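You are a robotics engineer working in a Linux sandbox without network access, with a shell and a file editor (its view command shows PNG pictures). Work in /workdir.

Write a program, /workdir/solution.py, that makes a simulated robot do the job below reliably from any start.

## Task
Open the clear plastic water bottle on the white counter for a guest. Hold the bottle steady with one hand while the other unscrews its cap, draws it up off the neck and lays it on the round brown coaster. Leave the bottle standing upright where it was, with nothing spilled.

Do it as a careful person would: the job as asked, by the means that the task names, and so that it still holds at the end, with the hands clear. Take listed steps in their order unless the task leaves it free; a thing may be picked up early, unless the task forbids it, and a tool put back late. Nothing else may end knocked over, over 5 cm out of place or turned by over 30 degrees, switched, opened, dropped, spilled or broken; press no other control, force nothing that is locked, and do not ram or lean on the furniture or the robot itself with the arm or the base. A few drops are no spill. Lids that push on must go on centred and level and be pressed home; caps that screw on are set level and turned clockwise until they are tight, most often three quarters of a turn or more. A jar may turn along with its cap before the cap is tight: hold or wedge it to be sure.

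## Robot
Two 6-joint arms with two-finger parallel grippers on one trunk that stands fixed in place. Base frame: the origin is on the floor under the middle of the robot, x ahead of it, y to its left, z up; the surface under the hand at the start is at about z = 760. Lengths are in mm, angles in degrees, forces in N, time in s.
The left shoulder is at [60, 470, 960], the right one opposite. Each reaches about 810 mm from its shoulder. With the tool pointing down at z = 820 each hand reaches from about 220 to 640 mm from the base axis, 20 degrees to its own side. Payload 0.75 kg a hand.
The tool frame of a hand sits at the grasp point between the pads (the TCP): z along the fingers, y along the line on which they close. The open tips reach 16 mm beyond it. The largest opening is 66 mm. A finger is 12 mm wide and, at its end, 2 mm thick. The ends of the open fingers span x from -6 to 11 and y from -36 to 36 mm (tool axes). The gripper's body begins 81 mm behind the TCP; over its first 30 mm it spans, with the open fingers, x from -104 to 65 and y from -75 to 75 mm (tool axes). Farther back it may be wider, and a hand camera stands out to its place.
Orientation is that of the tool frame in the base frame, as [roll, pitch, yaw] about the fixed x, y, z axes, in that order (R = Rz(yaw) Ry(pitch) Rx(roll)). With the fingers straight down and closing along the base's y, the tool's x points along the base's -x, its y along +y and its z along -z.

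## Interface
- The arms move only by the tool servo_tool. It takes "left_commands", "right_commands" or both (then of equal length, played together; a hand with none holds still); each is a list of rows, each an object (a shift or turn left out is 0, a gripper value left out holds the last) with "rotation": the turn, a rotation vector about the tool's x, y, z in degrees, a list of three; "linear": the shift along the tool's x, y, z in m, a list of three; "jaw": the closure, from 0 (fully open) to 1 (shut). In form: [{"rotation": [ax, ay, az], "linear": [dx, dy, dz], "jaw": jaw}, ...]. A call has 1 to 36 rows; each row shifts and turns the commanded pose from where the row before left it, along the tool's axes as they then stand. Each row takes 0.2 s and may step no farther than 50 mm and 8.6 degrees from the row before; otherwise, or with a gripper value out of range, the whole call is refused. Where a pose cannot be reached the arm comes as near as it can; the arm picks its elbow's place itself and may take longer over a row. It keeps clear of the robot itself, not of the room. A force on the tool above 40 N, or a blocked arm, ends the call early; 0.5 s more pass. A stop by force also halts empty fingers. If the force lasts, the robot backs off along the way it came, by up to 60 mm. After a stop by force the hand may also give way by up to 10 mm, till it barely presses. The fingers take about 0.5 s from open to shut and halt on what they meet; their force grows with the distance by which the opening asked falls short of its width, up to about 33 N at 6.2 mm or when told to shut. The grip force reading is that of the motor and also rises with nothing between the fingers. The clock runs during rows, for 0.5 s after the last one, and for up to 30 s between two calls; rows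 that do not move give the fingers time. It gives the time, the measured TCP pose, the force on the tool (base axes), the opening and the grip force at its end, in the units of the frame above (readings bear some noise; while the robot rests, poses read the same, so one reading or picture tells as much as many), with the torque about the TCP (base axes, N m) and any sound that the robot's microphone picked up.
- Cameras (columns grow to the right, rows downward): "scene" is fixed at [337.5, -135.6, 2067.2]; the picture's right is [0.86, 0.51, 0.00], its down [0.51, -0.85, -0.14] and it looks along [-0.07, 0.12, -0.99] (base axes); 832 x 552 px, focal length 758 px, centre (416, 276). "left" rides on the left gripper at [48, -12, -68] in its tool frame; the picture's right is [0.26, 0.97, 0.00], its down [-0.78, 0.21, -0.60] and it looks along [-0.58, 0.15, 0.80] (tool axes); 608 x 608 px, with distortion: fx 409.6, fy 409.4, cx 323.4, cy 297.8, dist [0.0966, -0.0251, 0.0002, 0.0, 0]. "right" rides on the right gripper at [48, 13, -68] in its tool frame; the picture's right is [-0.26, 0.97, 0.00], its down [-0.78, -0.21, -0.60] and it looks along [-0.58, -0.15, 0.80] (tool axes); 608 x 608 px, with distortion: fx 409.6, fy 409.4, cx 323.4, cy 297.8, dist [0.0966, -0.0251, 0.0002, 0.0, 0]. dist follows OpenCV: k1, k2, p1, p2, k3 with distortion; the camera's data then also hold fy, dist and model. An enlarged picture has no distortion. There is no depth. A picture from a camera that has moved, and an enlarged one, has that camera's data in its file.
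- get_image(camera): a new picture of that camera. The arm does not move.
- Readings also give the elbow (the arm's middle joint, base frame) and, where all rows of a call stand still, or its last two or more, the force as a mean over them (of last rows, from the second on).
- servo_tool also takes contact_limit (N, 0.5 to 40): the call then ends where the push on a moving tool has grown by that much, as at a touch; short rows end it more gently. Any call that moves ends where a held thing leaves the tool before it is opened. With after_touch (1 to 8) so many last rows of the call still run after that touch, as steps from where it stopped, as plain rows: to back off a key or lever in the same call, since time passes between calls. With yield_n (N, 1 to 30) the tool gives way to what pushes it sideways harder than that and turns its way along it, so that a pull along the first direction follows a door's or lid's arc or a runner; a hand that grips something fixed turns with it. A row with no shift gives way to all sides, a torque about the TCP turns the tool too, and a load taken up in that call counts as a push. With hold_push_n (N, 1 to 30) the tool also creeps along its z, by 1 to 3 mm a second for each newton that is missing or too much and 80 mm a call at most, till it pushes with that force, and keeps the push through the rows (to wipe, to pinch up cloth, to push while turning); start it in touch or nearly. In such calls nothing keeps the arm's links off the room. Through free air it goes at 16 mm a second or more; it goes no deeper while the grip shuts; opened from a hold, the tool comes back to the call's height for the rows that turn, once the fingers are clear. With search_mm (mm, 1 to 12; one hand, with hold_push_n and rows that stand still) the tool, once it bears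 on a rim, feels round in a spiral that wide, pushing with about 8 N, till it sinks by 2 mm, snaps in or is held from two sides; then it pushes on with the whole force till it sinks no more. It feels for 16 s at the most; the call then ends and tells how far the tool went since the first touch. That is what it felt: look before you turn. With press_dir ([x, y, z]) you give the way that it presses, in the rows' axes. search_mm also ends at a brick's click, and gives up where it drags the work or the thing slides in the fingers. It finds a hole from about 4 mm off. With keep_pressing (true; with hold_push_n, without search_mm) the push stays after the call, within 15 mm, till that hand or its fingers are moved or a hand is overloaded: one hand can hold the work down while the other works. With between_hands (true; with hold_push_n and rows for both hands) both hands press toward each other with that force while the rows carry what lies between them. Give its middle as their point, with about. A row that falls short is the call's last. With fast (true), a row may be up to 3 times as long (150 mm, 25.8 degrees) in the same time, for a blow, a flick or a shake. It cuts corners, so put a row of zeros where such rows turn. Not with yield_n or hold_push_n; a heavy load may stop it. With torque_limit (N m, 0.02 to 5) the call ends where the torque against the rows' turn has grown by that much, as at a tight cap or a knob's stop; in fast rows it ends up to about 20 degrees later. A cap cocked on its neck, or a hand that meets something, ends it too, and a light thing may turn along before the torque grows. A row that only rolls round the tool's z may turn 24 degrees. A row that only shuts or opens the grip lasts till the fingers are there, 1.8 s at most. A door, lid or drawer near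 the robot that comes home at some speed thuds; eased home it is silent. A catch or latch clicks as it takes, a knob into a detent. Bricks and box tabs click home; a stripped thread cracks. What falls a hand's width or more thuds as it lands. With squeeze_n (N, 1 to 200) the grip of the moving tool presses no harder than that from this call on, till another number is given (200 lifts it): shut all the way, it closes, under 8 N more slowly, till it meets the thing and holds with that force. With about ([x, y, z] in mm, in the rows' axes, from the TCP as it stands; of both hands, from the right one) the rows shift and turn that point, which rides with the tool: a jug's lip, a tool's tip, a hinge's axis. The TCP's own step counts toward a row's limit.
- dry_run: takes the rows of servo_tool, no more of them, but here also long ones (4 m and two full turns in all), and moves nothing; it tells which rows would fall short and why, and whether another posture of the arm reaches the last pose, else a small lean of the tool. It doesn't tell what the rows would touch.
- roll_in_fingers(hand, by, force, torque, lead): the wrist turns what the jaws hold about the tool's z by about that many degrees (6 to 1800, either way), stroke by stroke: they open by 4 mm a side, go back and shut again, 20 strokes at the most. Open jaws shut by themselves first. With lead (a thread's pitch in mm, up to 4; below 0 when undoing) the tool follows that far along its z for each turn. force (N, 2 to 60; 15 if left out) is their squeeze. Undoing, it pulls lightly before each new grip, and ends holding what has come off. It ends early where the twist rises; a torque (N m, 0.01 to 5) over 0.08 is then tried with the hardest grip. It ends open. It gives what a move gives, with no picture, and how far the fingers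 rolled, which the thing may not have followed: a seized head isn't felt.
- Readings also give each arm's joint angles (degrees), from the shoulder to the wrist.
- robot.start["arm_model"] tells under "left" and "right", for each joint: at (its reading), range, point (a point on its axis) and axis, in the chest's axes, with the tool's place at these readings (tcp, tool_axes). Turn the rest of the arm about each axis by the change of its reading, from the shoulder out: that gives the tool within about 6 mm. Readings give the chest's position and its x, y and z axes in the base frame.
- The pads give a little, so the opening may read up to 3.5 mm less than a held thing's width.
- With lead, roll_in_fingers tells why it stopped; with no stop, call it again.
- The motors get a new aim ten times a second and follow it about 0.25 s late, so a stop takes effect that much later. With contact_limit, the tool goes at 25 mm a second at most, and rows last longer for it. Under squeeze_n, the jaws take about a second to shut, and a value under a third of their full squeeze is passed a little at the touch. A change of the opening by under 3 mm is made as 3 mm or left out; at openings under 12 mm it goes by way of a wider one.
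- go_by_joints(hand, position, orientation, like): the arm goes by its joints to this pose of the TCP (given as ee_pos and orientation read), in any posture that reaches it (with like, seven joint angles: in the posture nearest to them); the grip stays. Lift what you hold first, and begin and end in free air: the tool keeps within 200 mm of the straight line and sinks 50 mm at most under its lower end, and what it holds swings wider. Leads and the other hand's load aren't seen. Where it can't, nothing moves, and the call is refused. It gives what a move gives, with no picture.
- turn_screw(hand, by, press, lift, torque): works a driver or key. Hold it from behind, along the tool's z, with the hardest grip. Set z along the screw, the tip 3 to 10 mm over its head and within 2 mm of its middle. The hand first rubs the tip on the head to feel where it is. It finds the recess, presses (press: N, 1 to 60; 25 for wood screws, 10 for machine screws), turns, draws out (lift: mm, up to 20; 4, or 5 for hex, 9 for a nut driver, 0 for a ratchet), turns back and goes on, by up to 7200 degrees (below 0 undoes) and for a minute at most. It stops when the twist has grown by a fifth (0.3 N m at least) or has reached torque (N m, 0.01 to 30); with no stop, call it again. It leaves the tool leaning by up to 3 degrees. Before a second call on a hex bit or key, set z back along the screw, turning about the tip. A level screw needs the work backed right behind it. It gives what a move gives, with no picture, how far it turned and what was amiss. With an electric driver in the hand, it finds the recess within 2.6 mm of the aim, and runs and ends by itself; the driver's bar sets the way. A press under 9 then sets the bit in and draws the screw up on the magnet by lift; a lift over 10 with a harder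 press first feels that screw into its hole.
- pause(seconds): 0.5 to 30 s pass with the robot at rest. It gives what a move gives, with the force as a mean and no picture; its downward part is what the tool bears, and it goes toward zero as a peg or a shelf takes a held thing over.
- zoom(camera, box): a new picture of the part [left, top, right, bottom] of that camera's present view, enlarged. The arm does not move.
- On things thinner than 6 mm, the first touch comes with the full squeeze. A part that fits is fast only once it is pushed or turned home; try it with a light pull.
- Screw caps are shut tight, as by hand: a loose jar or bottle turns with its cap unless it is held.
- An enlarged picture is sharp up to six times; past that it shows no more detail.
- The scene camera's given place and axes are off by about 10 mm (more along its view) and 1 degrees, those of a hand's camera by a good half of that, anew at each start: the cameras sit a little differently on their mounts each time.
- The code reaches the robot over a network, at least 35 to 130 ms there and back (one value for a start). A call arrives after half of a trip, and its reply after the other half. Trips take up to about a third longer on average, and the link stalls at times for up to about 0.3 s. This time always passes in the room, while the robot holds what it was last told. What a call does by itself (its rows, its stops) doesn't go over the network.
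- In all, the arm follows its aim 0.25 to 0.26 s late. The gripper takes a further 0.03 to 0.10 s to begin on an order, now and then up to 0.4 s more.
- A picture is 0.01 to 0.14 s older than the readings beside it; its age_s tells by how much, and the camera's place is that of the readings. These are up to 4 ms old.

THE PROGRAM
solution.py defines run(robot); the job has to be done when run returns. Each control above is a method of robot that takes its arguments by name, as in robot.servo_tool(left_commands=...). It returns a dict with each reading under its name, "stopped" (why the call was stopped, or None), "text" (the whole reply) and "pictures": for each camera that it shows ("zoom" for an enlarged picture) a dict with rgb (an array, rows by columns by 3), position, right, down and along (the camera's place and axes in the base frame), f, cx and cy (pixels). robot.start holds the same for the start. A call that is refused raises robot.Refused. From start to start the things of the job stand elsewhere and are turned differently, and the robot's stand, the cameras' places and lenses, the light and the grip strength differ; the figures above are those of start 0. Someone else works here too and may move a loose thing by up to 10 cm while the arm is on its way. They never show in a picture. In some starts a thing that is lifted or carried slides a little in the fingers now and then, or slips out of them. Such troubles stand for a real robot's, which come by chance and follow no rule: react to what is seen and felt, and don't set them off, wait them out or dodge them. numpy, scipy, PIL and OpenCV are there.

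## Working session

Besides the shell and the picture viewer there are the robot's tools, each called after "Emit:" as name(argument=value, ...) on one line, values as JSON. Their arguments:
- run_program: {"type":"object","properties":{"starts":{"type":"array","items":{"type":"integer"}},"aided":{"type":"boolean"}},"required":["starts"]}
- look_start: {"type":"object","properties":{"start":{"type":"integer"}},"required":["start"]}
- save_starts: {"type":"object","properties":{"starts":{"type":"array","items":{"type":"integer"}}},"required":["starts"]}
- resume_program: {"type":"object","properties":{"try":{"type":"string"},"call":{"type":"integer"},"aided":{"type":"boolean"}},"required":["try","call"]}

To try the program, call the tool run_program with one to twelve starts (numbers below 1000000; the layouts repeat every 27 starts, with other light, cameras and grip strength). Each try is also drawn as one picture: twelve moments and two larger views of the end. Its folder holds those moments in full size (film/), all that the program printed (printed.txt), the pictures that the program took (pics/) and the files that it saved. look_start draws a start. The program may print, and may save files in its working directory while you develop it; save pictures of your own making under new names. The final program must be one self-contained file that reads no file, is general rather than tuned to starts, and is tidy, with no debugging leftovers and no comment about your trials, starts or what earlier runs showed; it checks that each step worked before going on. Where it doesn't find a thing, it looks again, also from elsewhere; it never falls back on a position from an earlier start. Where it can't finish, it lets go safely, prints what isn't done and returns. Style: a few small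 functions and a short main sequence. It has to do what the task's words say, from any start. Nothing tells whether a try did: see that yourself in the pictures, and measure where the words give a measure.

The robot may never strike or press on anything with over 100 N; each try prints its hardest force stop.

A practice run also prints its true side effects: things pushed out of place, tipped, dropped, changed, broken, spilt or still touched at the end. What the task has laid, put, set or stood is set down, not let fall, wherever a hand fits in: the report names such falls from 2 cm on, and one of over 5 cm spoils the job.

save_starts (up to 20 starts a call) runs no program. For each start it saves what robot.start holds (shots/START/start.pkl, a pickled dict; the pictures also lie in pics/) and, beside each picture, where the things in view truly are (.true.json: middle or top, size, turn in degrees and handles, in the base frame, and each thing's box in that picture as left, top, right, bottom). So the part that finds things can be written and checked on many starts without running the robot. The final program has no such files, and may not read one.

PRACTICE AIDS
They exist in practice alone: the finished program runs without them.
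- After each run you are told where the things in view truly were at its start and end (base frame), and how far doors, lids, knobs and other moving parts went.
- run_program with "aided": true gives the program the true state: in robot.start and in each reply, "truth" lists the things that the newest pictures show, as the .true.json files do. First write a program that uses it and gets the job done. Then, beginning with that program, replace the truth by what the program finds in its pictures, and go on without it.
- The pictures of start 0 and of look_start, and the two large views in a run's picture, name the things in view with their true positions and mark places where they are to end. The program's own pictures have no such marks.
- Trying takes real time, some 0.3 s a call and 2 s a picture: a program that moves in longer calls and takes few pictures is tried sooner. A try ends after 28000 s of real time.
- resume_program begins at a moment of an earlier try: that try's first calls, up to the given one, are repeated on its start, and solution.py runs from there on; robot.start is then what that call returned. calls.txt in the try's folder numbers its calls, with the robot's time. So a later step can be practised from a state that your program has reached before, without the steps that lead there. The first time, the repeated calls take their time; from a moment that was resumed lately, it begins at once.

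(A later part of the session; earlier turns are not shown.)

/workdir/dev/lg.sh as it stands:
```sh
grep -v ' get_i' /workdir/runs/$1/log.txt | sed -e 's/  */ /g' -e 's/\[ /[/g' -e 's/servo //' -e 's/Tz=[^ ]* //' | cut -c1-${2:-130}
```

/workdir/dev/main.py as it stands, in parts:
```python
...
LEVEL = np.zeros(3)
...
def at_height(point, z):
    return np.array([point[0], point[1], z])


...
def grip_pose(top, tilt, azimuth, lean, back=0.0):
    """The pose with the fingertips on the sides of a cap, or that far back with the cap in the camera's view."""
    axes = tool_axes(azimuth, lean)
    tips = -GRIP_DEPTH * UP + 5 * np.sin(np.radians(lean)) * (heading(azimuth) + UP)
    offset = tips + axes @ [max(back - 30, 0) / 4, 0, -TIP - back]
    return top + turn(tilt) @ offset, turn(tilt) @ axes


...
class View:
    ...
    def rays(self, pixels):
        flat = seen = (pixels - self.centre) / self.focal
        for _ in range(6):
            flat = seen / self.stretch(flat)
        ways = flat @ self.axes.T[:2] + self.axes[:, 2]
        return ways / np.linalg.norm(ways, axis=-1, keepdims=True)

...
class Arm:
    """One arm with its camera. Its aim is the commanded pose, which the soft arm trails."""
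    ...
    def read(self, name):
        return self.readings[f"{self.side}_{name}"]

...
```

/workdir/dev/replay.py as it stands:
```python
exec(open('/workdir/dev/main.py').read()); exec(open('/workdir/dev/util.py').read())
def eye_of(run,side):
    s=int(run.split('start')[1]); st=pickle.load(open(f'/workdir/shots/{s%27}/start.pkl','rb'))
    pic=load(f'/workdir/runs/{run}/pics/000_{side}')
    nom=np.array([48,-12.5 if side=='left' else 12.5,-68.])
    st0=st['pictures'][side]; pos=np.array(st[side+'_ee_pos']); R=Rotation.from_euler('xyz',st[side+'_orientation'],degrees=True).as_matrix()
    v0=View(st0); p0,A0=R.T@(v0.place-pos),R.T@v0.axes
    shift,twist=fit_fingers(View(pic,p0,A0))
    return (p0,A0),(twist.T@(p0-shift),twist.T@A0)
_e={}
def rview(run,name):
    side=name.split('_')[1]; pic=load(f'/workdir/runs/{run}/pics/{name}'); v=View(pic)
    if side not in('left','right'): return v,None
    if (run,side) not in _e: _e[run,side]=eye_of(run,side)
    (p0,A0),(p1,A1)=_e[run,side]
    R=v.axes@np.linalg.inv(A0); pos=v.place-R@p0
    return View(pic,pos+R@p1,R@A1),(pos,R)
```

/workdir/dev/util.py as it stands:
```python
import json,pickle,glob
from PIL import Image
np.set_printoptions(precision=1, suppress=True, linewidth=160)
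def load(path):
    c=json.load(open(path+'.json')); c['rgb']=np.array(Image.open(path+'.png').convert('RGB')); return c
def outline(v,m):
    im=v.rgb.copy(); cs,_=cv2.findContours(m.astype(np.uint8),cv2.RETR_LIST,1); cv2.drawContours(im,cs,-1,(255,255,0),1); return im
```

```bash
cd /workdir && sh dev/lg.sh 023_start1098 200 | grep -v fit_cap | sed -n '68,125p'; sh dev/lg.sh 023_start1232 200 | grep -v fit_cap | grep -A45 -m1 hold_push
```

```text
83 rx13 (l z922.4 w44.6) t=114 p=[309. -169.7 1036.8] F=[8 12 2] j=[-25 62] o=30.4 g=32.1 | w [487 -92 867] y-36 t0 | l [311 -161 1030] y-146 t6 
84 rx7 (l z922.4 w44.6) t=116 p=[303.8 -172.1 888.2] F=[-1 3 6] j=[-41 34] o=30.4 g=32.4 | w [487 -92 867] y-36 t0 | l [299 -161 879] y-144 t3 
 # fit_rim ([368.2 -176.9 760.3], 0.778)
 # find_coaster [368.2 -176.9 760.3]
86 dry_r rx2 | w [487 -92 867] y-36 t0 | l [300 -161 879] y-144 t3 every row is in reach
87 rx5 (l z922.4 w44.6) t=118 p=[359.3 -112.2 802. ] F=[-7 -10 5] j=[-48 28] o=30.4 g=31.9 | w [487 -92 867] y-36 t0 | l [352 -100 792] y-143 t5 
88 rx12 hold_push_n=2 (l z922.4 w44.6) t=121 p=[361.4 -110.3 785.7] F=[-4 -5 6] j=[-51 27] o=30.4 g=32.2 | w [487 -92 867] y-36 t0 | l [353 -98 776] y-143 t5 
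89 rx5 hold_push_n=2 (l z922.4 w44.6) t=122 p=[361.5 -110.3 779.6] F=[-5 -7 7] j=[-53 27] o=30.4 g=31.6 | w [487 -92 867] y-36 t0 | l [353 -98 769] y-143 t5 
90 rx5 hold_push_n=2 (l z922.4 w44.6) t=124 p=[362.1 -110. 779.3] F=[-4 -5 8] j=[-53 27] o=30.4 g=32.3 | w [487 -92 867] y-36 t0 | l [354 -98 769] y-143 t5 
91 rx2 jaw=0.35 (l z922.4 w44.6) t=125 p=[364.1 -110.7 780.2] F=[2 4 -1] j=[-54 27] o=37.6 g=0.0 | w [487 -92 867] y-36 t0 | l [355 -97 766] y-143 t0 STOP stopped in row 1 (right hand): the force on t
 # TROUBLE the right arm was stopped (stopped in row 1 (right hand): the force on the tool passed its limit at 40 N (the readings are from after the stop); the commanded pose is now the measured one)
92 rx2 jaw=0.00 (l z922.4 w44.6) t=126 p=[364.3 -112.5 780.7] F=[2 0 2] j=[-53 27] o=66.0 g=0.0 | w [486 -92 866] y-36 t0 | l [355 -97 766] y-143 t0 stops so far: 1, the hardest at 40 N
93 rx8 (l z922.4 w44.6) t=128 p=[330.7 -119.2 866.7] F=[8 13 -7] j=[-39 37] o=66.0 g=0.1 | w [486 -92 866] y-36 t0 | l [355 -97 766] y-143 t0 stops so far: 1, the hardest at 40 N
94 rx9 (l z922.4 w44.6) t=130 p=[329.4 -117.5 1086.4] F=[2 2 -7] j=[-24 73] o=66.0 g=0.1 | w [486 -92 866] y-36 t0 | l [355 -97 766] y-143 t0 stops so far: 1, the hardest at 40 N
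95 go_by right t=132 p=[304.5 -178.9 1075.6] F=[-10 -11 -7] j=[0 95] o=66.0 g=0.0 | w [486 -92 866] y-36 t0 | l [355 -97 766] y-143 t0 stops so far: 1, the hardest at 40 N
96 lx2 jaw=0.00 t=133 p=[480. -98.1 922.5] F=[-4 5 1] j=[-23 -34] o=66.0 g=0.1 (r z1075.3 w66.0) | w [486 -92 866] y-36 t0 | l [355 -97 766] y-143 t0 stops so far: 1, the hardest at 40 N
97 lx8 t=135 p=[448. -39.1 949.3] F=[12 -13 -7] j=[-23 -39] o=66.0 g=0.0 (r z1075.6 w66.0) | w [486 -92 866] y-36 t0 | l [355 -97 766] y-143 t0 stops so far: 1, the hardest at 40 N
99 lx6 t=137 p=[448.9 -38.9 1085.3] F=[0 2 -9] j=[-43 -22] o=66.0 g=0.0 (r z1075.7 w66.0) | w [486 -92 866] y-36 t0 | l [355 -97 766] y-143 t0 stops so far: 1, the hardest at 40 N
100 go_by left t=140 p=[280.6 83.3 1056.6] F=[0 1 -9] j=[0 100] o=66.0 g=0.0 | w [486 -92 866] y-36 t0 | l [355 -97 766] y-143 t0 stops so far: 1, the hardest at 40 N
102 zoom scene | w [486 -92 866] y-36 t0 | l [355 -97 766] y-143 t0 4.98 times; it has an f, cx and cy of its own
 # find_cap [372.8 -84.4 776. ]
 # fit_rim ([397.3 -176.8 758.8], 1)
 # find_coaster [396.2 -180.7 766. ]
 # survey ([372.8 -84.4 776. ], [396.2 -180.7 766. ])
103 lx10 t=143 p=[280.2 327.2 1107.6] F=[9 -8 6] j=[2 98] o=66.0 g=0.1 (r z1075.4 w66.0) | w [486 -92 866] y-36 t0 | l [355 -97 766] y-143 t0 stops so far: 1, the hardest at 40 N
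104 dry_r rx8 | w [486 -92 866] y-36 t0 | l [355 -97 766] y-143 t0 every row is in reach
 # way_down (20.9, 30)
105 rx8 (l z1107.4 w66.0) t=145 p=[295.1 -113.6 1030. ] F=[7 15 4] j=[-23 62] o=66.0 g=0.0 | w [486 -92 866] y-36 t0 | l [355 -97 766] y-143 t0 stops so far: 1, the hardest at 40 N
106 rx7 (l z1107.3 w66.0) t=147 p=[293.3 -117. 889. ] F=[1 1 7] j=[-40 34] o=66.0 g=0.0 | w [486 -92 866] y-36 t0 | l [355 -97 766] y-143 t0 stops so far: 1, the hardest at 40 N
107 rx1 (l z1107.2 w66.0) t=148 p=[295.8 -116.7 861.6] F=[-6 -9 4] j=[-41 33] o=66.0 g=0.1 | w [486 -92 866] y-36 t0 | l [355 -97 766] y-143 t0 stops so far: 1, the hardest at 40 N
109 rx3 (l z1107.1 w66.0) t=149 p=[333. -121.7 807.2] F=[-6 -9 6] j=[-51 24] o=66.0 g=0.1 | w [486 -92 866] y-36 t0 | l [355 -97 766] y-143 t0 stops so far: 1, the hardest at 40 N
111 rx5 (l z1107.1 w66.0) t=151 p=[361.9 -110.5 780.8] F=[-11 -14 13] j=[-55 21] o=65.7 g=0.0 | w [486 -92 866] y-36 t0 | l [355 -97 766] y-143 t0 stops so far: 1, the hardest at 40 N
113 rx2 jaw=1.00 (l z1107.0 w66.0) t=152 p=[364.2 -109.8 780. ] F=[-2 -3 6] j=[-56 21] o=30.7 g=32.3 | w [486 -92 866] y-36 t0 | l [356 -97 767] y-143 t0 stops so far: 1, the hardest at 40 N
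114 rx5 (l z1107.0 w66.0) t=154 p=[360.8 -115.5 810.3] F=[1 0 -11] j=[-42 26] o=30.7 g=31.9 | w [486 -92 866] y-36 t0 | l [355 -103 798] y-144 t2 stops so far: 1, the hardest at 40 N
115 dry_r rx10 | w [486 -92 866] y-36 t0 | l [355 -103 798] y-144 t2 every row is in reach
 # way_down (10.7, 30)
116 rx14 (l z1107.0 w66.0) t=157 p=[320.3 -184.5 1052. ] F=[8 12 2] j=[-25 62] o=30.7 g=32.2 | w [486 -92 866] y-36 t0 | l [325 -175 1043] y-157 t4 stops so far: 1, the hardest at 40 N
117 rx8 (l z1107.0 w66.0) t=159 p=[309.1 -200. 888.3] F=[-2 2 7] j=[-44 34] o=30.7 g=31.7 | w [486 -92 866] y-36 t0 | l [308 -188 877] y-154 t2 stops so far: 1, the hardest at 40 N
 # fit_rim ([375.8 -206.6 760. ], 0.75)
 # find_coaster [375.8 -206.6 760. ]
119 dry_r rx2 | w [486 -92 866] y-36 t0 | l [308 -188 876] y-154 t2 every row is in reach
120 rx5 (l z1107.1 w66.0) t=161 p=[366.7 -211.9 801.3] F=[-8 -7 5] j=[-62 20] o=30.7 g=32.3 | w [486 -92 866] y-36 t0 | l [361 -199 788] y-154 t1 stops so far: 1, the hardest at 40 N
121 rx12 hold_push_n=2 (l z1107.2 w66.0) t=164 p=[368.4 -211.5 788.4] F=[-6 -5 6] j=[-68 20] o=30.7 g=32.0 | w [486 -92 866] y-36 t0 | l [361 -198 775] y-153 t1 stops so far: 1, the hardest at 40 N
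122 rx5 hold_push_n=2 (l z1107.2 w66.0) t=166 p=[369.6 -210.9 785.6] F=[-8 -8 10] j=[-70 19] o=30.7 g=31.9 | w [486 -92 866] y-36 t0 | l [362 -198 773] y-153 t1 stops so far: 1, the hardest at 40 N
123 rx5 hold_push_n=2 (l z1107.3 w66.0) t=167 p=[370.1 -210.4 785.6] F=[-7 -7 11] j=[-71 19] o=30.7 g=32.7 | w [486 -92 866] y-36 t0 | l [363 -197 773] y-154 t1 stops so far: 1, the hardest at 40 N
124 rx2 jaw=0.35 (l z1107.3 w66.0) t=168 p=[370.8 -209.5 785.3] F=[-5 -4 6] j=[-70 19] o=42.6 g=0.2 | w [486 -92 866] y-36 t0 | l [362 -193 772] y-154 t0 stops so far: 1, the hardest at 40 N
125 rx5 (l z1107.4 w66.0) t=170 p=[365.3 -215.9 811.9] F=[2 -1 -10] j=[-51 23] o=42.6 g=0.1 | w [486 -92 866] y-36 t0 | l [360 -197 772] y-153 t0 stops so far: 1, the hardest at 40 N
126 lx2 jaw=0.00 t=171 p=[278. 330.5 1107.4] F=[3 -2 1] j=[2 99] o=66.0 g=0.1 (r z812.3 w42.6) | w [486 -92 866] y-36 t0 | l [360 -197 772] y-153 t0 stops so far: 1, the hardest at 40 N
127 lx1 t=172 p=[277.9 330.5 1107.5] F=[3 -3 0] j=[2 99] o=66.0 g=0.0 (r z812.8 w42.6) | w [486 -92 866] y-36 t0 | l [360 -197 772] y-153 t0 stops so far: 1, the hardest at 40 N
128 go_by left t=173 p=[277.4 86.7 1072.3] F=[-9 17 -11] j=[0 101] o=66.0 g=0.1 | w [486 -92 866] y-36 t0 | l [360 -197 772] y-153 t0 stops so far: 1, the hardest at 40 N
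129 rx2 jaw=0.00 (l z1072.3 w66.0) t=174 p=[365.7 -214.9 813.6] F=[2 -1 -9] j=[-51 23] o=65.7 g=0.0 | w [486 -92 866] y-36 t0 | l [360 -197 772] y-153 t0 stops so far: 1, the hardest at 40 N
130 rx8 (l z1072.4 w66.0) t=177 p=[337.3 -216. 912.6] F=[9 10 -6] j=[-32 38] o=65.7 g=0.1 | w [486 -92 866] y-36 t0 | l [360 -197 772] y-153 t0 stops so far: 1, the hardest at 40 N
131 rx8 (l z1072.4 w66.0) t=179 p=[339.1 -214.4 1085.9] F=[3 2 -7] j=[-20 70] o=65.7 g=0.0 | w [486 -92 866] y-36 t0 | l [360 -197 772] y-153 t0 stops so far: 1, the hardest at 40 N
132 go_by right t=180 p=[303.9 -179.2 1075.6] F=[-9 -10 -7] j=[0 95] o=65.7 g=0.1 | w [486 -92 866] y-36 t0 | l [360 -197 772] y-153 t0 stops so far: 1, the hardest at 40 N
134 zoom scene | w [486 -92 866] y-36 t0 | l [360 -197 772] y-153 t0 5.01 times; it has an f, cx and cy of its own
 # find_cap [378.5 -183.5 776. ]
 # fit_rim ([395.8 -169.2 751.9], 1)
 # find_coaster [393.8 -176.9 766. ]
106 rx15 hold_push_n=2 (l z930.8 w41.9) t=127 p=[325.3 163.6 1026.5] F=[-14 -24 -8] j=[27 48] o=31.3 g=32.8 | w [312 181 868] y-100 t6 | l [322 172 1017] y-164 t7 
107 dry_r rx9 | w [312 181 868] y-100 t6 | l [322 172 1017] y-164 t7 every row is in reach
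 # way_down (88, 45)
108 rx9 (l z930.8 w41.9) t=130 p=[433.9 27.2 1028.6] F=[20 20 4] j=[35 59] o=31.3 g=32.3 | w [312 181 868] y-100 t6 | l [431 34 1016] y-165 t11 
109 rx8 (l z930.8 w41.9) t=132 p=[430.6 18.6 877.3] F=[4 4 5] j=[54 38] o=31.3 g=31.9 | w [312 181 868] y-100 t6 | l [424 28 865] y-163 t8 
 # fit_rim ([444.5 121.3 770.7], 0.917)
 # find_coaster [444.5 121.3 770.7]
111 dry_r rx2 | w [312 181 868] y-100 t6 | l [424 28 865] y-163 t8 every row is in reach
112 rx5 (l z930.9 w41.9) t=134 p=[445.2 108.4 803.4] F=[-20 -23 5] j=[41 42] o=31.0 g=32.6 | w [312 181 868] y-100 t6 | l [439 117 792] y-165 t10 
113 rx12 hold_push_n=2 (l z930.8 w41.9) t=137 p=[445.5 111.3 786.7] F=[-16 -19 9] j=[42 42] o=31.0 g=32.5 | w [312 181 868] y-100 t6 | l [439 120 775] y-164 t10 
114 rx5 hold_push_n=2 (l z930.8 w41.9) t=138 p=[445.6 111.5 786.7] F=[-14 -16 9] j=[42 42] o=31.0 g=32.5 | w [312 181 868] y-100 t6 | l [439 120 775] y-164 t10 
115 rx2 jaw=0.35 (l z930.8 w41.9) t=140 p=[445. 112. 786.6] F=[-18 -20 9] j=[42 42] o=43.1 g=0.2 | w [312 181 868] y-100 t6 | l [442 120 772] y-166 t0 
116 rx5 (l z930.9 w41.9) t=141 p=[442.5 107.5 799.9] F=[18 21 -9] j=[39 44] o=43.1 g=0.1 | w [312 181 868] y-100 t6 | l [440 117 772] y-166 t0 
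117 rx2 jaw=0.00 (l z930.9 w41.9) t=142 p=[442.4 107.5 800.1] F=[18 22 -9] j=[39 44] o=66.0 g=0.0 | w [312 181 868] y-100 t6 | l [440 117 772] y-166 t0 
118 rx8 (l z930.9 w41.9) t=144 p=[440.5 64.5 889.2] F=[19 20 -4] j=[40 47] o=66.0 g=0.1 | w [312 181 868] y-100 t6 | l [440 117 772] y-166 t0 
119 rx9 (l z930.9 w41.9) t=147 p=[440.4 64.6 1081.7] F=[-9 -9 -2] j=[28 79] o=66.0 g=0.0 | w [312 181 868] y-100 t6 | l [440 117 772] y-166 t0 right hand out of reach, approached as far as the arm can
120 go_by right t=149 p=[399.8 -468.2 1026.8] F=[16 1 3] j=[0 86] o=66.0 g=0.1 | w [312 181 868] y-100 t6 | l [440 117 772] y-166 t0 
121 lx2 jaw=0.00 t=151 p=[312.5 178.4 931. ] F=[-1 -1 -2] j=[-21 -75] o=65.7 g=0.0 (r z1026.6 w66.0) | w [304 188 866] y-100 t0 | l [440 117 772] y-166 t0 
122 lx8 t=153 p=[278.3 238. 962.7] F=[7 -8 -11] j=[-32 -68] o=65.7 g=0.1 (r z1026.2 w66.0) | w [304 188 866] y-100 t0 | l [440 117 772] y-166 t0 
124 lx6 t=155 p=[276.4 238.6 1087.4] F=[4 -2 -9] j=[-61 -35] o=65.7 g=0.1 (r z1026.2 w66.0) | w [304 188 866] y-100 t0 | l [440 117 772] y-166 t0 
125 go_by left t=158 p=[297. 391.2 1123.3] F=[-8 2 -10] j=[0 102] o=65.7 g=0.1 | w [304 188 866] y-100 t0 
127 zoom scene | w [304 188 866] y-100 t0 5.01 times; it has an f, cx and cy of its own
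 # find_cap None
128 zoom scene | w [304 188 866] y-100 t0 4.98 times; it has an f, cx and cy of its own
 # find_cap None
129 zoom scene | w [304 188 866] y-100 t0 4.97 times; it has an f, cx and cy of its own
 # find_cap None
130 zoom scene | w [304 188 866] y-100 t0 5.01 times; it has an f, cx and cy of its own
 # find_cap None
 # find_coaster None
 # find_cap None
 # find_coaster None
 # find_cap None
 # find_coaster None
133 lx7 t=161 p=[280.8 331.5 1095.7] F=[0 0 6] j=[0 96] o=65.7 g=0.1 (r z1026.4 w66.0) | w [304 188 866] y-100 t0 | l [440 117 772] y-166 t0 
134 rx8 (l z1093.4 w65.7) t=163 p=[281. -331.8 1090.5] F=[0 0 -9] j=[0 95] o=66.0 g=0.0 | w [304 188 866] y-100 t0 | l [440 117 772] y-166 t0 
136 zoom scene | w [304 188 866] y-100 t0 | l [440 117 772] y-166 t0 5.01 times; it has an f, cx and cy of its own
 # find_cap None
137 zoom scene | w [304 188 866] y-100 t0 | l [440 117 772] y-166 t0 4.97 times; it has an f, cx and cy of its own
 # find_cap None
138 zoom scene | w [304 188 866] y-100 t0 | l [440 117 772] y-166 t0 4.97 times; it has an f, cx and cy of its own
 # find_cap None
139 zoom scene | w [304 188 866] y-100 t0 | l [440 117 772] y-166 t0 4.98 times; it has an f, cx and cy of its own
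 # find_cap None
 # find_coaster None
 # find_cap [440.5 121. 776. ]
```

View /workdir/runs/023_start1229/film.png

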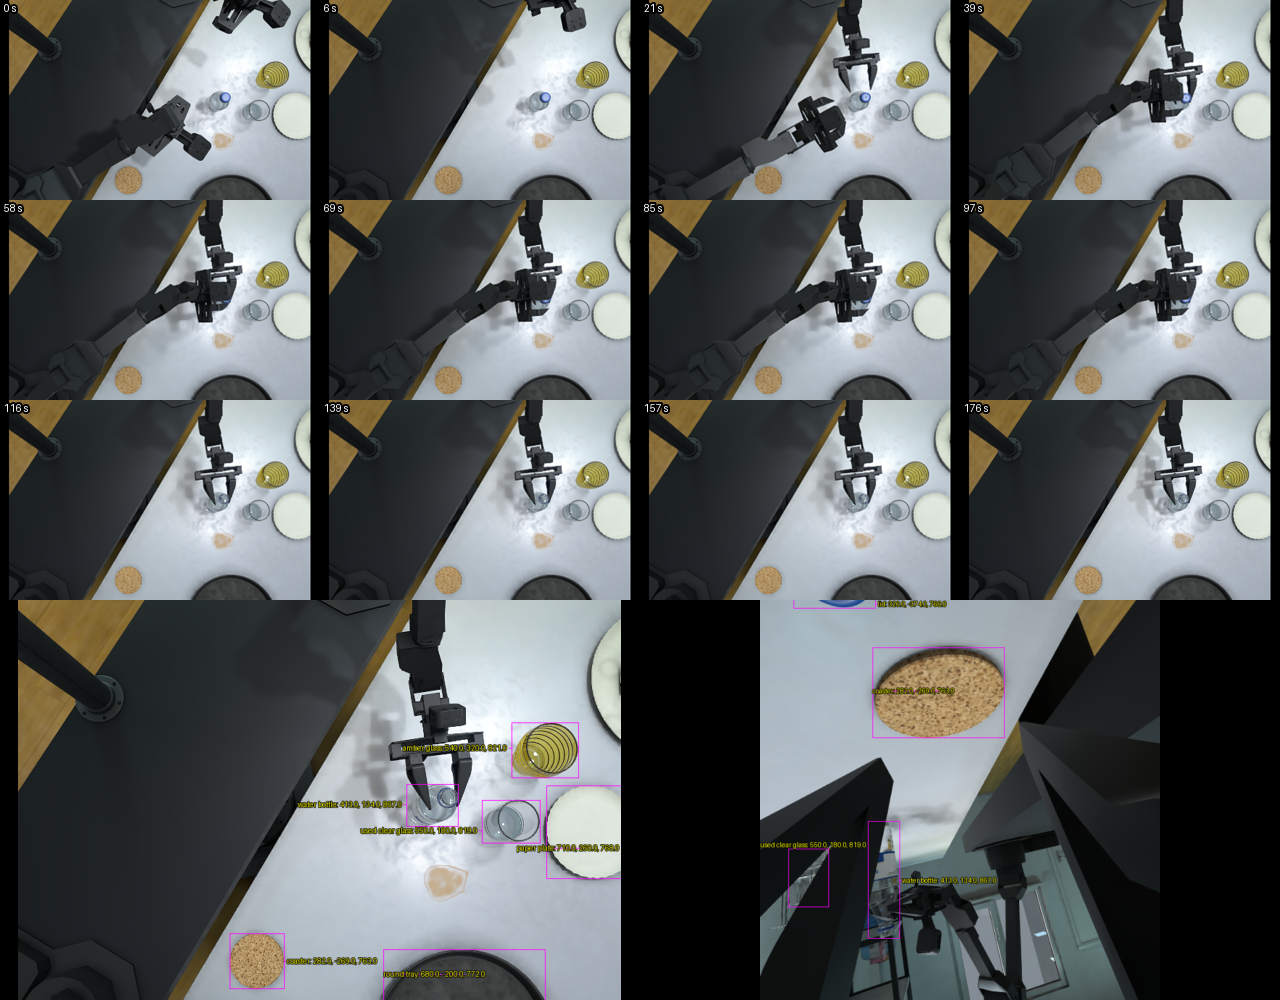

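```bash
cd /workdir && python3 - <<'E'
import json,glob,numpy as np,collections
for s in range(27):
    T={}
    for k in (s,s+27):
      for j in glob.glob(f'/workdir/shots/{k}/pics/*.true.json'):
        d=json.load(open(j)); d=d if isinstance(d,list) else d.get('things',d)
        for t in d: T[t['name']]=t
    print(s,'; '.join(f"{k} {[int(v) for v in t.get('centre',t.get('top',[]))]}" for k,t in T.items() if k not in('lid',) and 'drawer' not in k))
E
ls runs/023_start1229/pics | sed -n '1,60p' | grep png | tr '\n' ' '
```

```text
0 water bottle [331, 37, 866]; coaster [374, -167, 763]; used clear glass [550, 230, 819]
1 water bottle [466, -2, 866]; coaster [345, -54, 763]; used clear glass [600, 230, 819]
2 water bottle [372, 156, 866]; coaster [420, -250, 763]; amber glass [590, 370, 821]; used clear glass [600, 230, 819]
3 water bottle [357, -34, 866]; coaster [440, -337, 763]; used clear glass [600, 130, 819]; amber glass [590, 270, 821]
4 water bottle [573, 3, 866]; coaster [626, -141, 763]
5 water bottle [438, -63, 866]; coaster [388, -186, 763]; used clear glass [600, 130, 819]
6 water bottle [302, -38, 866]; coaster [434, -160, 763]; used clear glass [600, 180, 819]
7 water bottle [406, -85, 866]; coaster [486, -207, 763]; used clear glass [600, 180, 819]
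8 water bottle [338, 7, 866]; coaster [338, -265, 763]; amber glass [590, 220, 821]; used clear glass [600, 80, 819]
9 water bottle [353, -25, 866]; coaster [369, -223, 763]; used clear glass [550, 180, 819]; amber glass [540, 320, 821]
10 water bottle [418, -76, 866]; coaster [312, -281, 763]; used clear glass [600, 180, 819]
11 water bottle [325, -21, 866]; coaster [474, -348, 763]; used clear glass [600, 130, 819]; amber glass [590, 270, 821]
12 water bottle [401, 10, 866]; coaster [353, -110, 763]; used clear glass [550, 180, 819]; amber glass [540, 320, 821]
13 water bottle [340, 103, 866]; coaster [277, -113, 763]; amber glass [540, 320, 821]; used clear glass [550, 180, 819]
14 water bottle [415, 138, 866]; coaster [282, -269, 763]; amber glass [540, 320, 821]; used clear glass [550, 180, 819]
15 water bottle [452, -6, 866]; coaster [438, -180, 763]; used clear glass [600, 180, 819]; amber glass [590, 320, 821]
16 water bottle [412, 68, 866]; coaster [307, -259, 763]; amber glass [590, 270, 821]; used clear glass [600, 130, 819]
17 water bottle [316, 182, 866]; coaster [438, 124, 763]; used clear glass [262, 516, 819]
18 water bottle [490, -88, 866]; coaster [370, -163, 763]; used clear glass [600, 130, 819]
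19 water bottle [393, 139, 866]; coaster [456, -200, 763]; amber glass [590, 320, 821]; used clear glass [600, 180, 819]
20 water bottle [399, 11, 866]; coaster [356, -231, 763]; used clear glass [600, 230, 819]
21 water bottle [311, 126, 866]; coaster [350, -39, 763]; amber glass [540, 320, 821]; used clear glass [550, 180, 819]; paper plate [710, 260, 768]
22 water bottle [391, 65, 866]; coaster [357, -87, 763]; used clear glass [550, 230, 819]; amber glass [540, 370, 821]
23 water bottle [388, -39, 866]; coaster [316, -212, 763]; used clear glass [600, 130, 819]
24 water bottle [470, -34, 866]; coaster [408, -356, 763]; used clear glass [600, 130, 819]
25 water bottle [393, -6, 866]; coaster [521, -174, 763]
26 water bottle [437, -42, 866]; coaster [342, -220, 763]; used clear glass [600, 180, 819]
000_left.png 000_right.png 000_scene.png 001_scene.png 002_zoom.png 003_left.png 004_right.png 008_scene.png 009_zoom.png 010_left.png 014_right.png 017_right.png 020_left.png 024_left.png 026_left.png 028_left.png 032_right.png 034_right.png 036_right.png 038_right.png 041_right.png 043_right.png 045_right.png 049_right.png 051_right.png 060_right.png 062_right.png 072_right.png 074_right.png 076_right.png 
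```

```bash
cd /workdir && python3 - <<'E'
import cv2,glob,numpy as np
p=sorted(glob.glob('/workdir/runs/023_start1229/pics/*right.png'))[:4]
print(p)
ims=[cv2.imread(x) for x in p]
cv2.imwrite('/tmp/a.png',np.hstack(ims))
E
```

```text
['/workdir/runs/023_start1229/pics/000_right.png', '/workdir/runs/023_start1229/pics/004_right.png', '/workdir/runs/023_start1229/pics/014_right.png', '/workdir/runs/023_start1229/pics/017_right.png']
```

View /tmp/a.png

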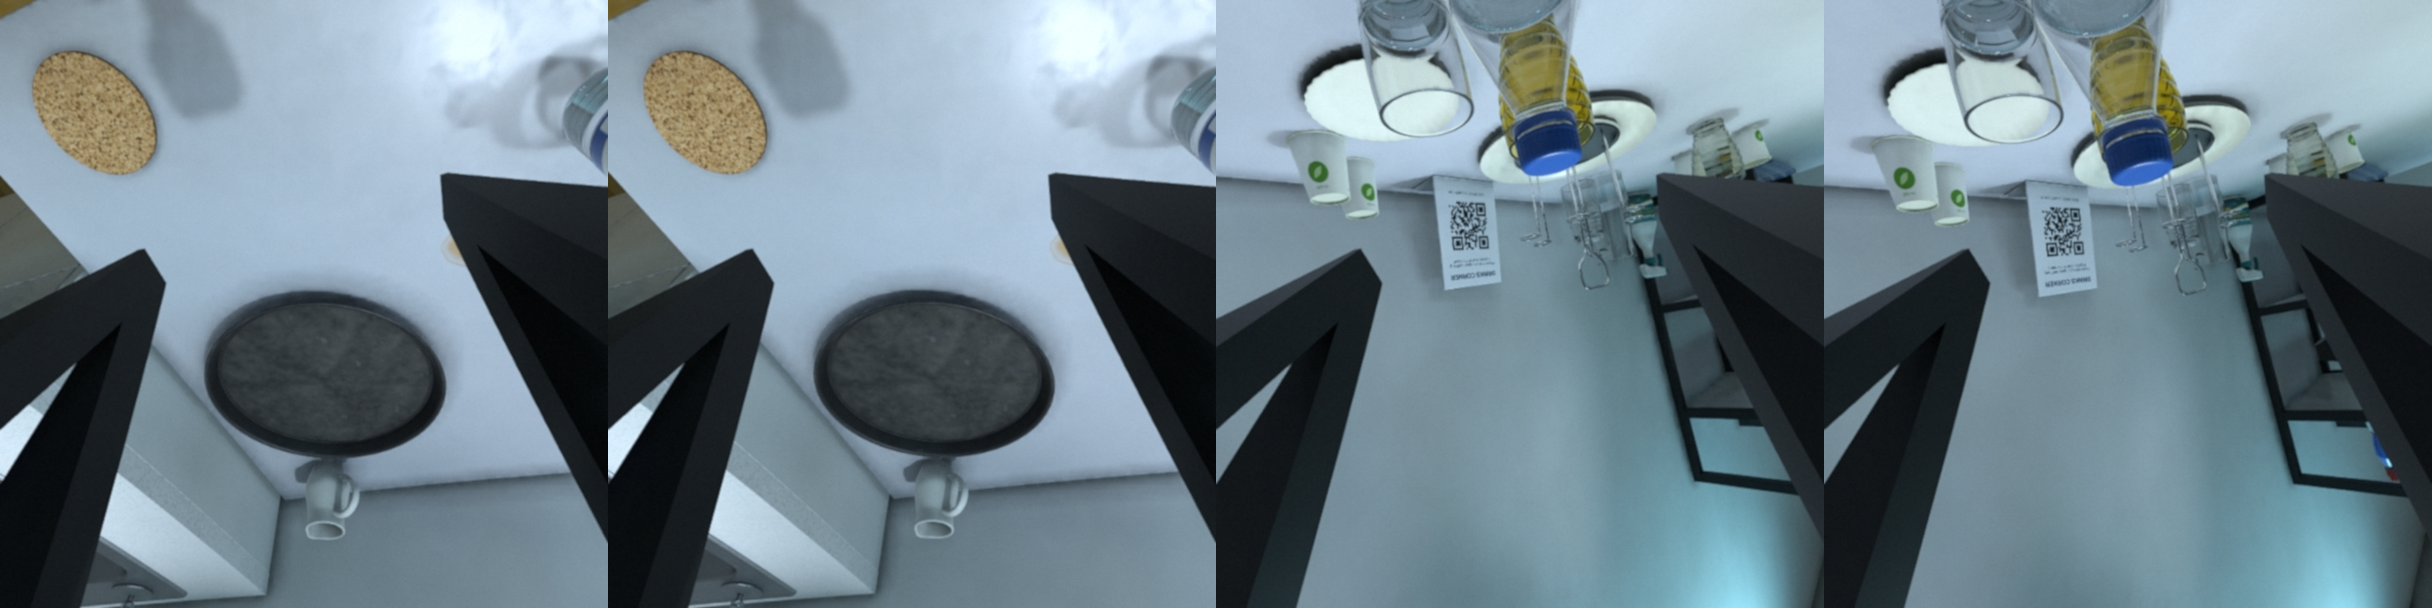

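```bash
cd /workdir && cat > /tmp/m.py <<'E'
exec(open('/workdir/dev/replay.py').read())
np.set_printoptions(precision=0,suppress=True)
v,_=rview('023_start1229','000_right')
def hit(px,axis,val):
    r=v.rays(np.array(px,float)); return v.place+r*(val-v.place[axis])/r[axis]
c=hit((280,497),2,760); print('counter corner',c, hit((80,268),2,760), hit((2,175),2,760), hit((600,473),2,760))
s=hit((266,594),0,c[0]); print('sink corner at wall',s)
for z in (850,880,900,920):
    print(z,[hit(p,2,z) for p in ((266,594),(110,480),(5,385))])
E
python3 /tmp/m.py; grep -h "way_down" runs/0{17,18,21,22,23}_*/log.txt | awk '{print $3,$4}' | tr -d '(,)' | sort -n | tr '\n' ';'; python3 - <<'E'
import cv2,glob,numpy as np
ims=[cv2.resize(cv2.imread(f'/workdir/shots/{s}/pics/'+[f for f in sorted(__import__('os').listdir(f'/workdir/shots/{s}/pics')) if f.endswith('scene.png')][0]),(416,276)) for s in range(27)]+[np.zeros((276,416,3),np.uint8)]*3
for s in range(27): cv2.putText(ims[s],str(s),(5,25),0,0.9,(0,0,255),2)
cv2.imwrite('/tmp/a.png',np.vstack([np.hstack(ims[i:i+6]) for i in range(0,30,6)]))
E
```

```text
counter corner [ 942. -285.  760.] [ 421. -341.  760.] [ 315. -346.  760.] [981. 247. 760.]
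sink corner at wall [ 942. -292.  901.]
850 [array([1088., -350.,  850.]), array([ 677., -419.,  850.]), array([ 488., -420.,  850.])]
880 [array([1003., -316.,  880.]), array([ 634., -378.,  880.]), array([ 463., -379.,  880.])]
900 [array([ 945., -294.,  900.]), array([ 604., -351.,  900.]), array([ 447., -352.,  900.])]
920 [array([ 888., -271.,  920.]), array([ 575., -324.,  920.]), array([ 431., -325.,  920.])]
-132 30;-132 30;-99.5 20;-69.5 45;-69.5 45;-69.5 45;-69.5 45;-69.5 45;-69.5 45;-54.5 45;-54.5 45;-54.5 45;-38 30;-33.7 35;-31.9 30;-31.9 30;-31.9 30;-31.9 45;-9.73 30;-5.34 40;-0.721 40;-0.406 40;-0.127 40;None ;None ;None ;None ;None ;None ;None ;None ;None ;None ;None ;None ;None ;None ;None ;None ;None ;None ;None ;None ;None ;None ;None ;None ;None ;None ;None ;None ;None ;None ;None ;None ;None ;None ;None ;None ;None ;None ;None ;None ;None ;None ;None ;None ;None ;None ;None ;None ;None ;None ;None ;None ;None ;None ;None ;None ;None ;None ;None ;None ;None ;None ;None ;None ;None ;None ;None ;None ;None ;0.389 40;0.58 40;0.846 30;2.38 40;3.52 40;3.66 30;3.68 40;3.86 30;3.86 30;4.03 30;4.94 30;6.62 30;6.99 30;7.37 40;7.38 40;7.66 30;9.48 30;9.72 30;10.2 30;10.2 30;10.2 40;10.6 45;10.7 30;10.9 30;11.7 30;11.8 30;11.9 40;11.9 40;12.3 30;13 30;13.1 30;14.2 30;14.2 30;14.8 40;15 40;16.4 40;20.5 40;20.7 30;20.9 30;21.2 30;22.8 30;23.5 40;23.9 35;30.7 30;41.9 40;48 30;50.5 30;52.4 30;56 30;56.9 40;57.7 40;68.8 40;71.5 40;72.7 40;72.8 40;74.2 40;87.4 40;87.7 45;88 45;88 45;88.2 45;89.8 40;89.8 40;91 40;93.8 40;94.8 40;109 40;109 40;109 40;109 40;109 40;109 40;109 40;109 40;109 40;114 45;
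```

View /tmp/a.png

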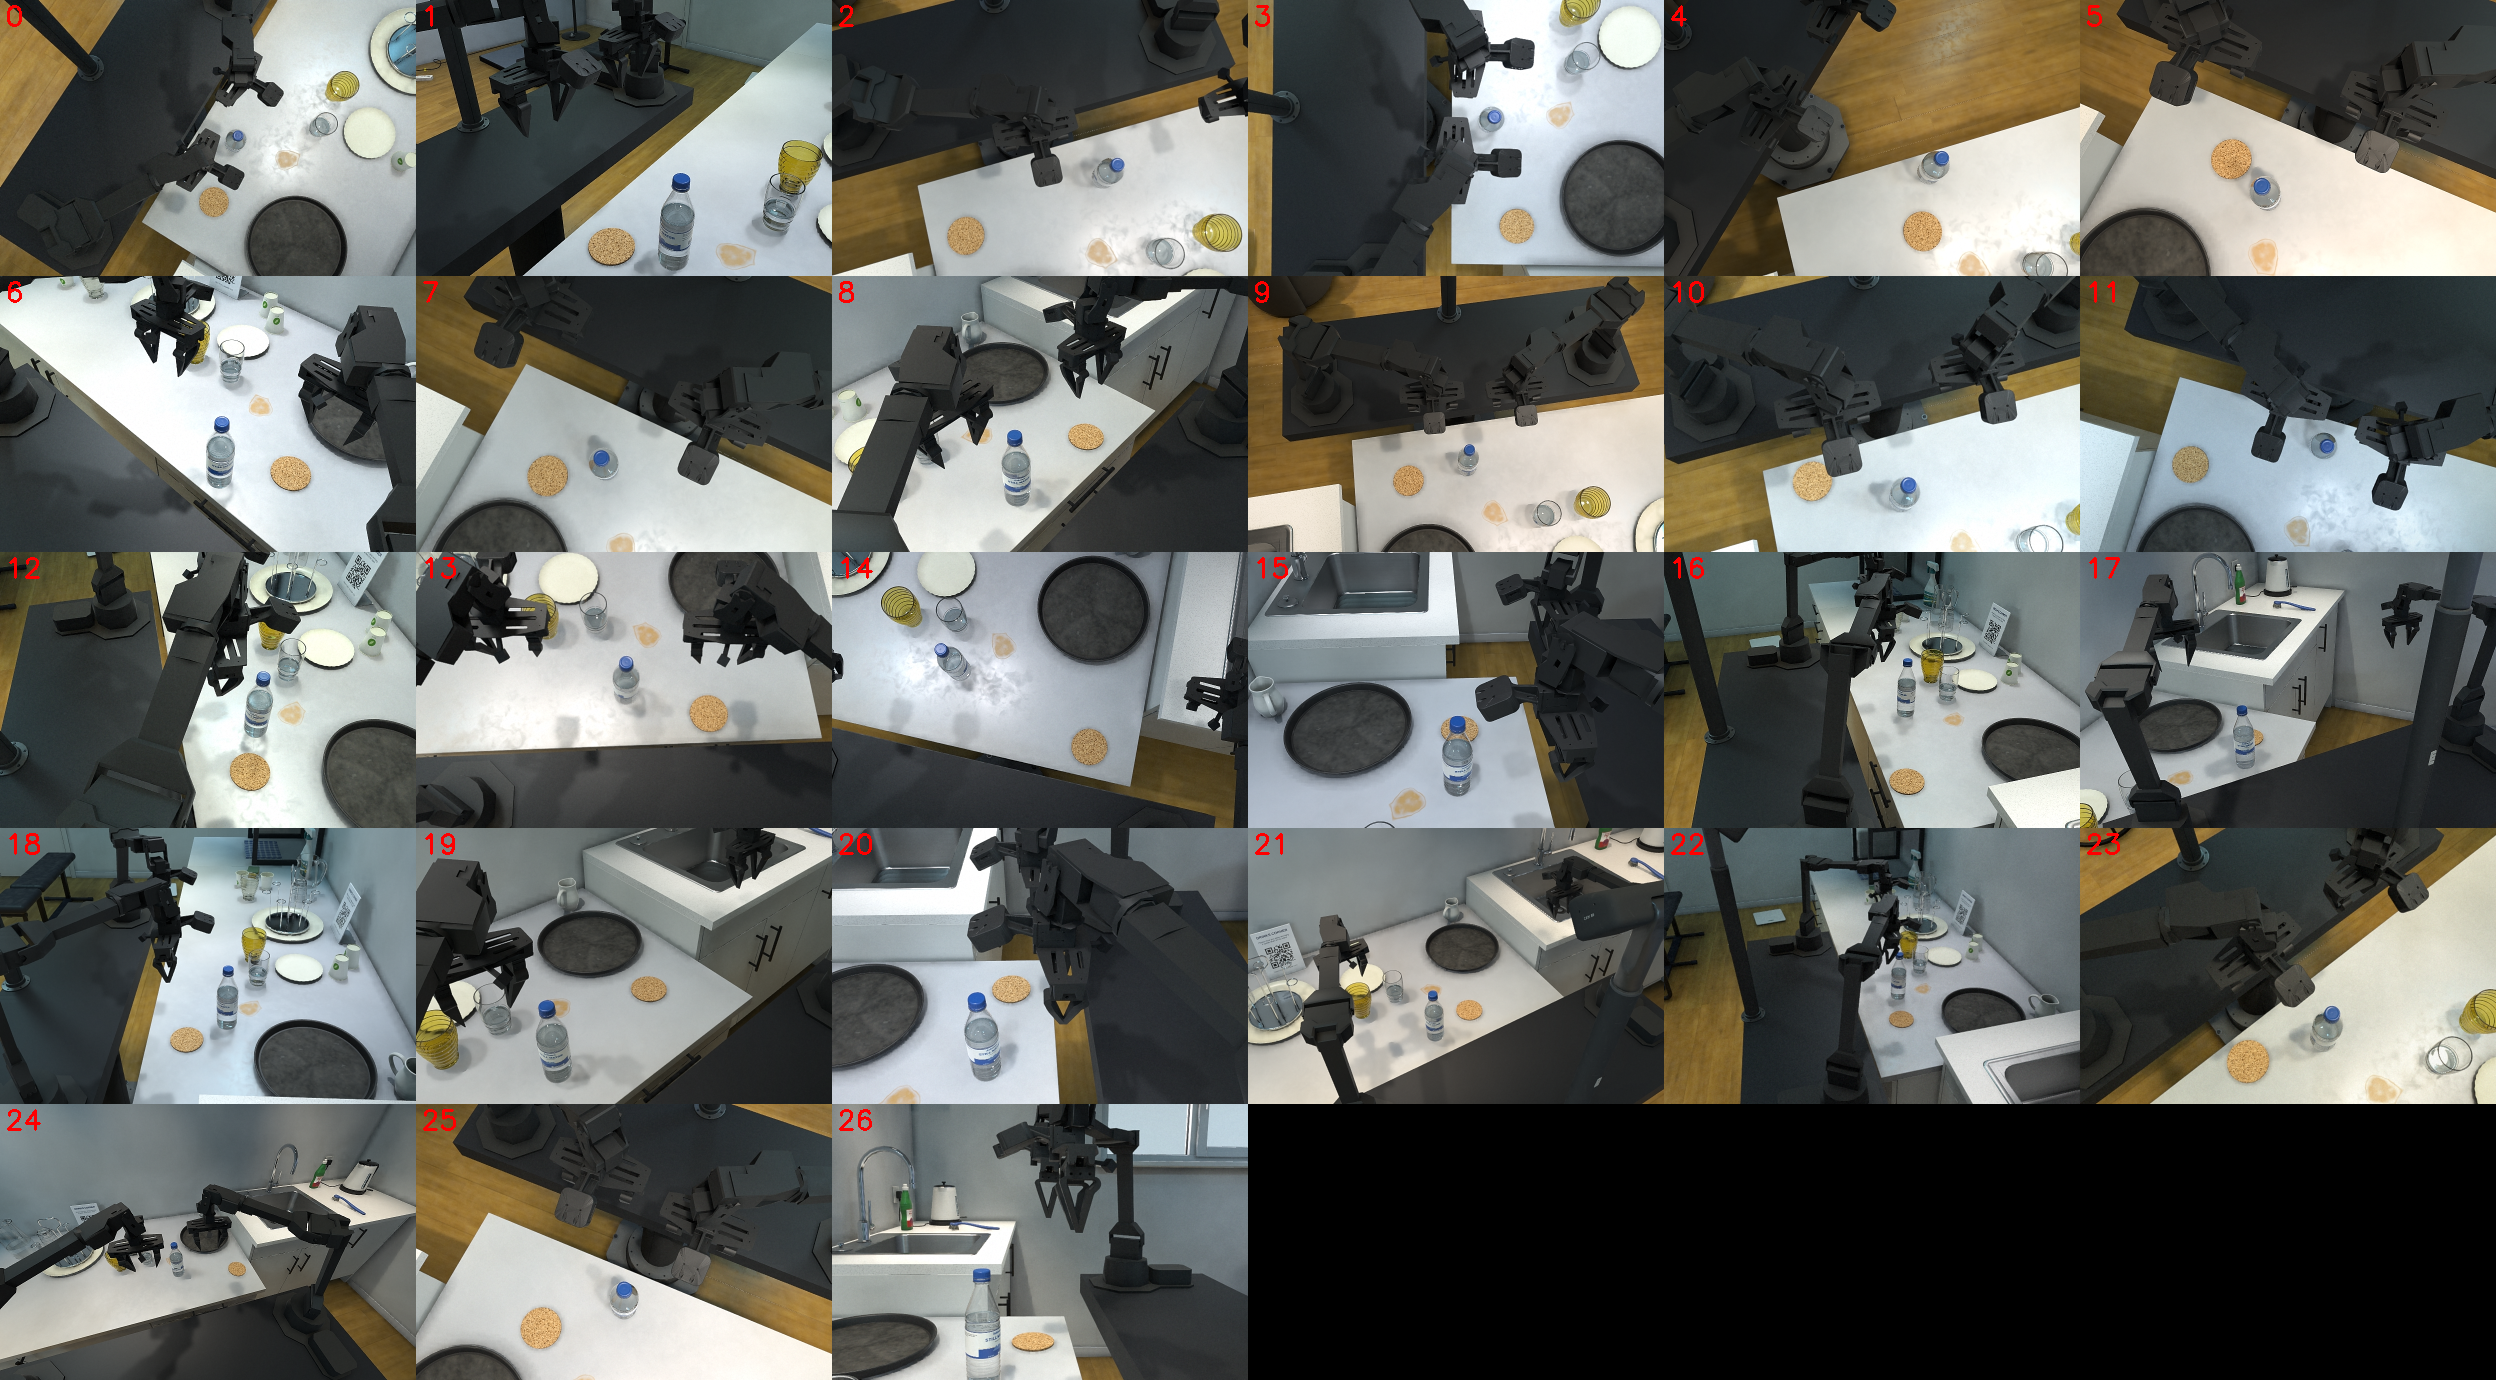

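```bash
cd /workdir && cat > dev/e7.py <<'E'

def run(robot):
    import re
    readings = dict(robot.start)
    arm = Arm(robot, "right", readings)
    for y in (-113, -269):
        for lean in (20, 30, 40):
            line = f"y {y} lean {lean}: "
            for az in (-90, -70, -50, -30, -10, 10, 30, 45, 60, 75, 90):
                top = np.array([380., y, 779 - 25])
                pos, axes = grip_pose(top, LEVEL, az, lean)
                first = arm.rows([(at_height(pos, 1040), axes), (pos, axes)], 150, 30)
                rows = first + [{"linear": (axes.T @ [-0.01, 0, 0]).tolist()}] * 20
                t = robot.dry_run(right_commands=rows)["text"]
                m = re.search(r"short: row (\d+).*?: (.*?);", t)
                line += f" {az}:{'ok' if not m else str(380 - 10 * (int(m[1]) - len(first))) + ('b' if 'body' in m[2] else 's' if 'stretch' in m[2] else 'o' if 'other' in m[2] else 'p')}"
            print(line)
E
cat dev/main.py dev/e7.py > solution.py
```

```text
(no output)
```

Emit:
run_program(starts=[14], aided=true)

```text
start 14: the program ran to its end; ended at 6 s after 66 calls; force stops 0; side effects: none; picture: runs/024_start14/film.png
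truly, at the start (base frame, mm): water bottle middle [415.0, 138.0, 866.0], turned 43.0 degrees; coaster middle [282.0, -269.0, 763.0], turned 101.0 degrees; lid middle [415.0, 138.0, 970.0], turned 43.0 degrees; amber glass middle [540.0, 320.0, 821.0], turned 20.0 degrees; used clear glass middle [550.0, 180.0, 819.0], turned 0.0 degrees
truly, at the end (base frame, mm): water bottle middle [415.0, 138.0, 866.0], turned 43.0 degrees; coaster middle [282.0, -269.0, 763.0], turned 101.0 degrees; lid middle [415.0, 138.0, 970.0], turned 43.0 degrees; amber glass middle [540.0, 320.0, 821.0], turned 20.0 degrees; used clear glass middle [550.0, 180.0, 819.0], turned 0.0 degrees
y -113 lean 20:  -90:240b -70:250b -50:250b -30:240b -10:260b 10:260b 30:250b 45:250b 60:250b 75:250b 90:240b
y -113 lean 30:  -90:400p -70:260b -50:270b -30:260b -10:270b 10:270b 30:260b 45:270b 60:270p 75:260b 90:240b
y -113 lean 40:  -90:400p -70:400p -50:280b -30:270b -10:270b 10:280b 30:270b 45:280b 60:280p 75:260b 90:240b
y -269 lean 20:  -90:240b -70:250b -50:250b -30:240b -10:260b 10:260b 30:250b 45:270p 60:250b 75:250b 90:240b
y -269 lean 30:  -90:240b -70:260b -50:270b -30:260b -10:260b 10:270b 30:380p 45:280p 60:260b 75:260b 90:240b
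y -269 lean 40:  -90:240b -70:260b -50:280b -30:270b -10:270b 10:280b 30:380p 45:330p 60:290p 75:260p 90:240b
```

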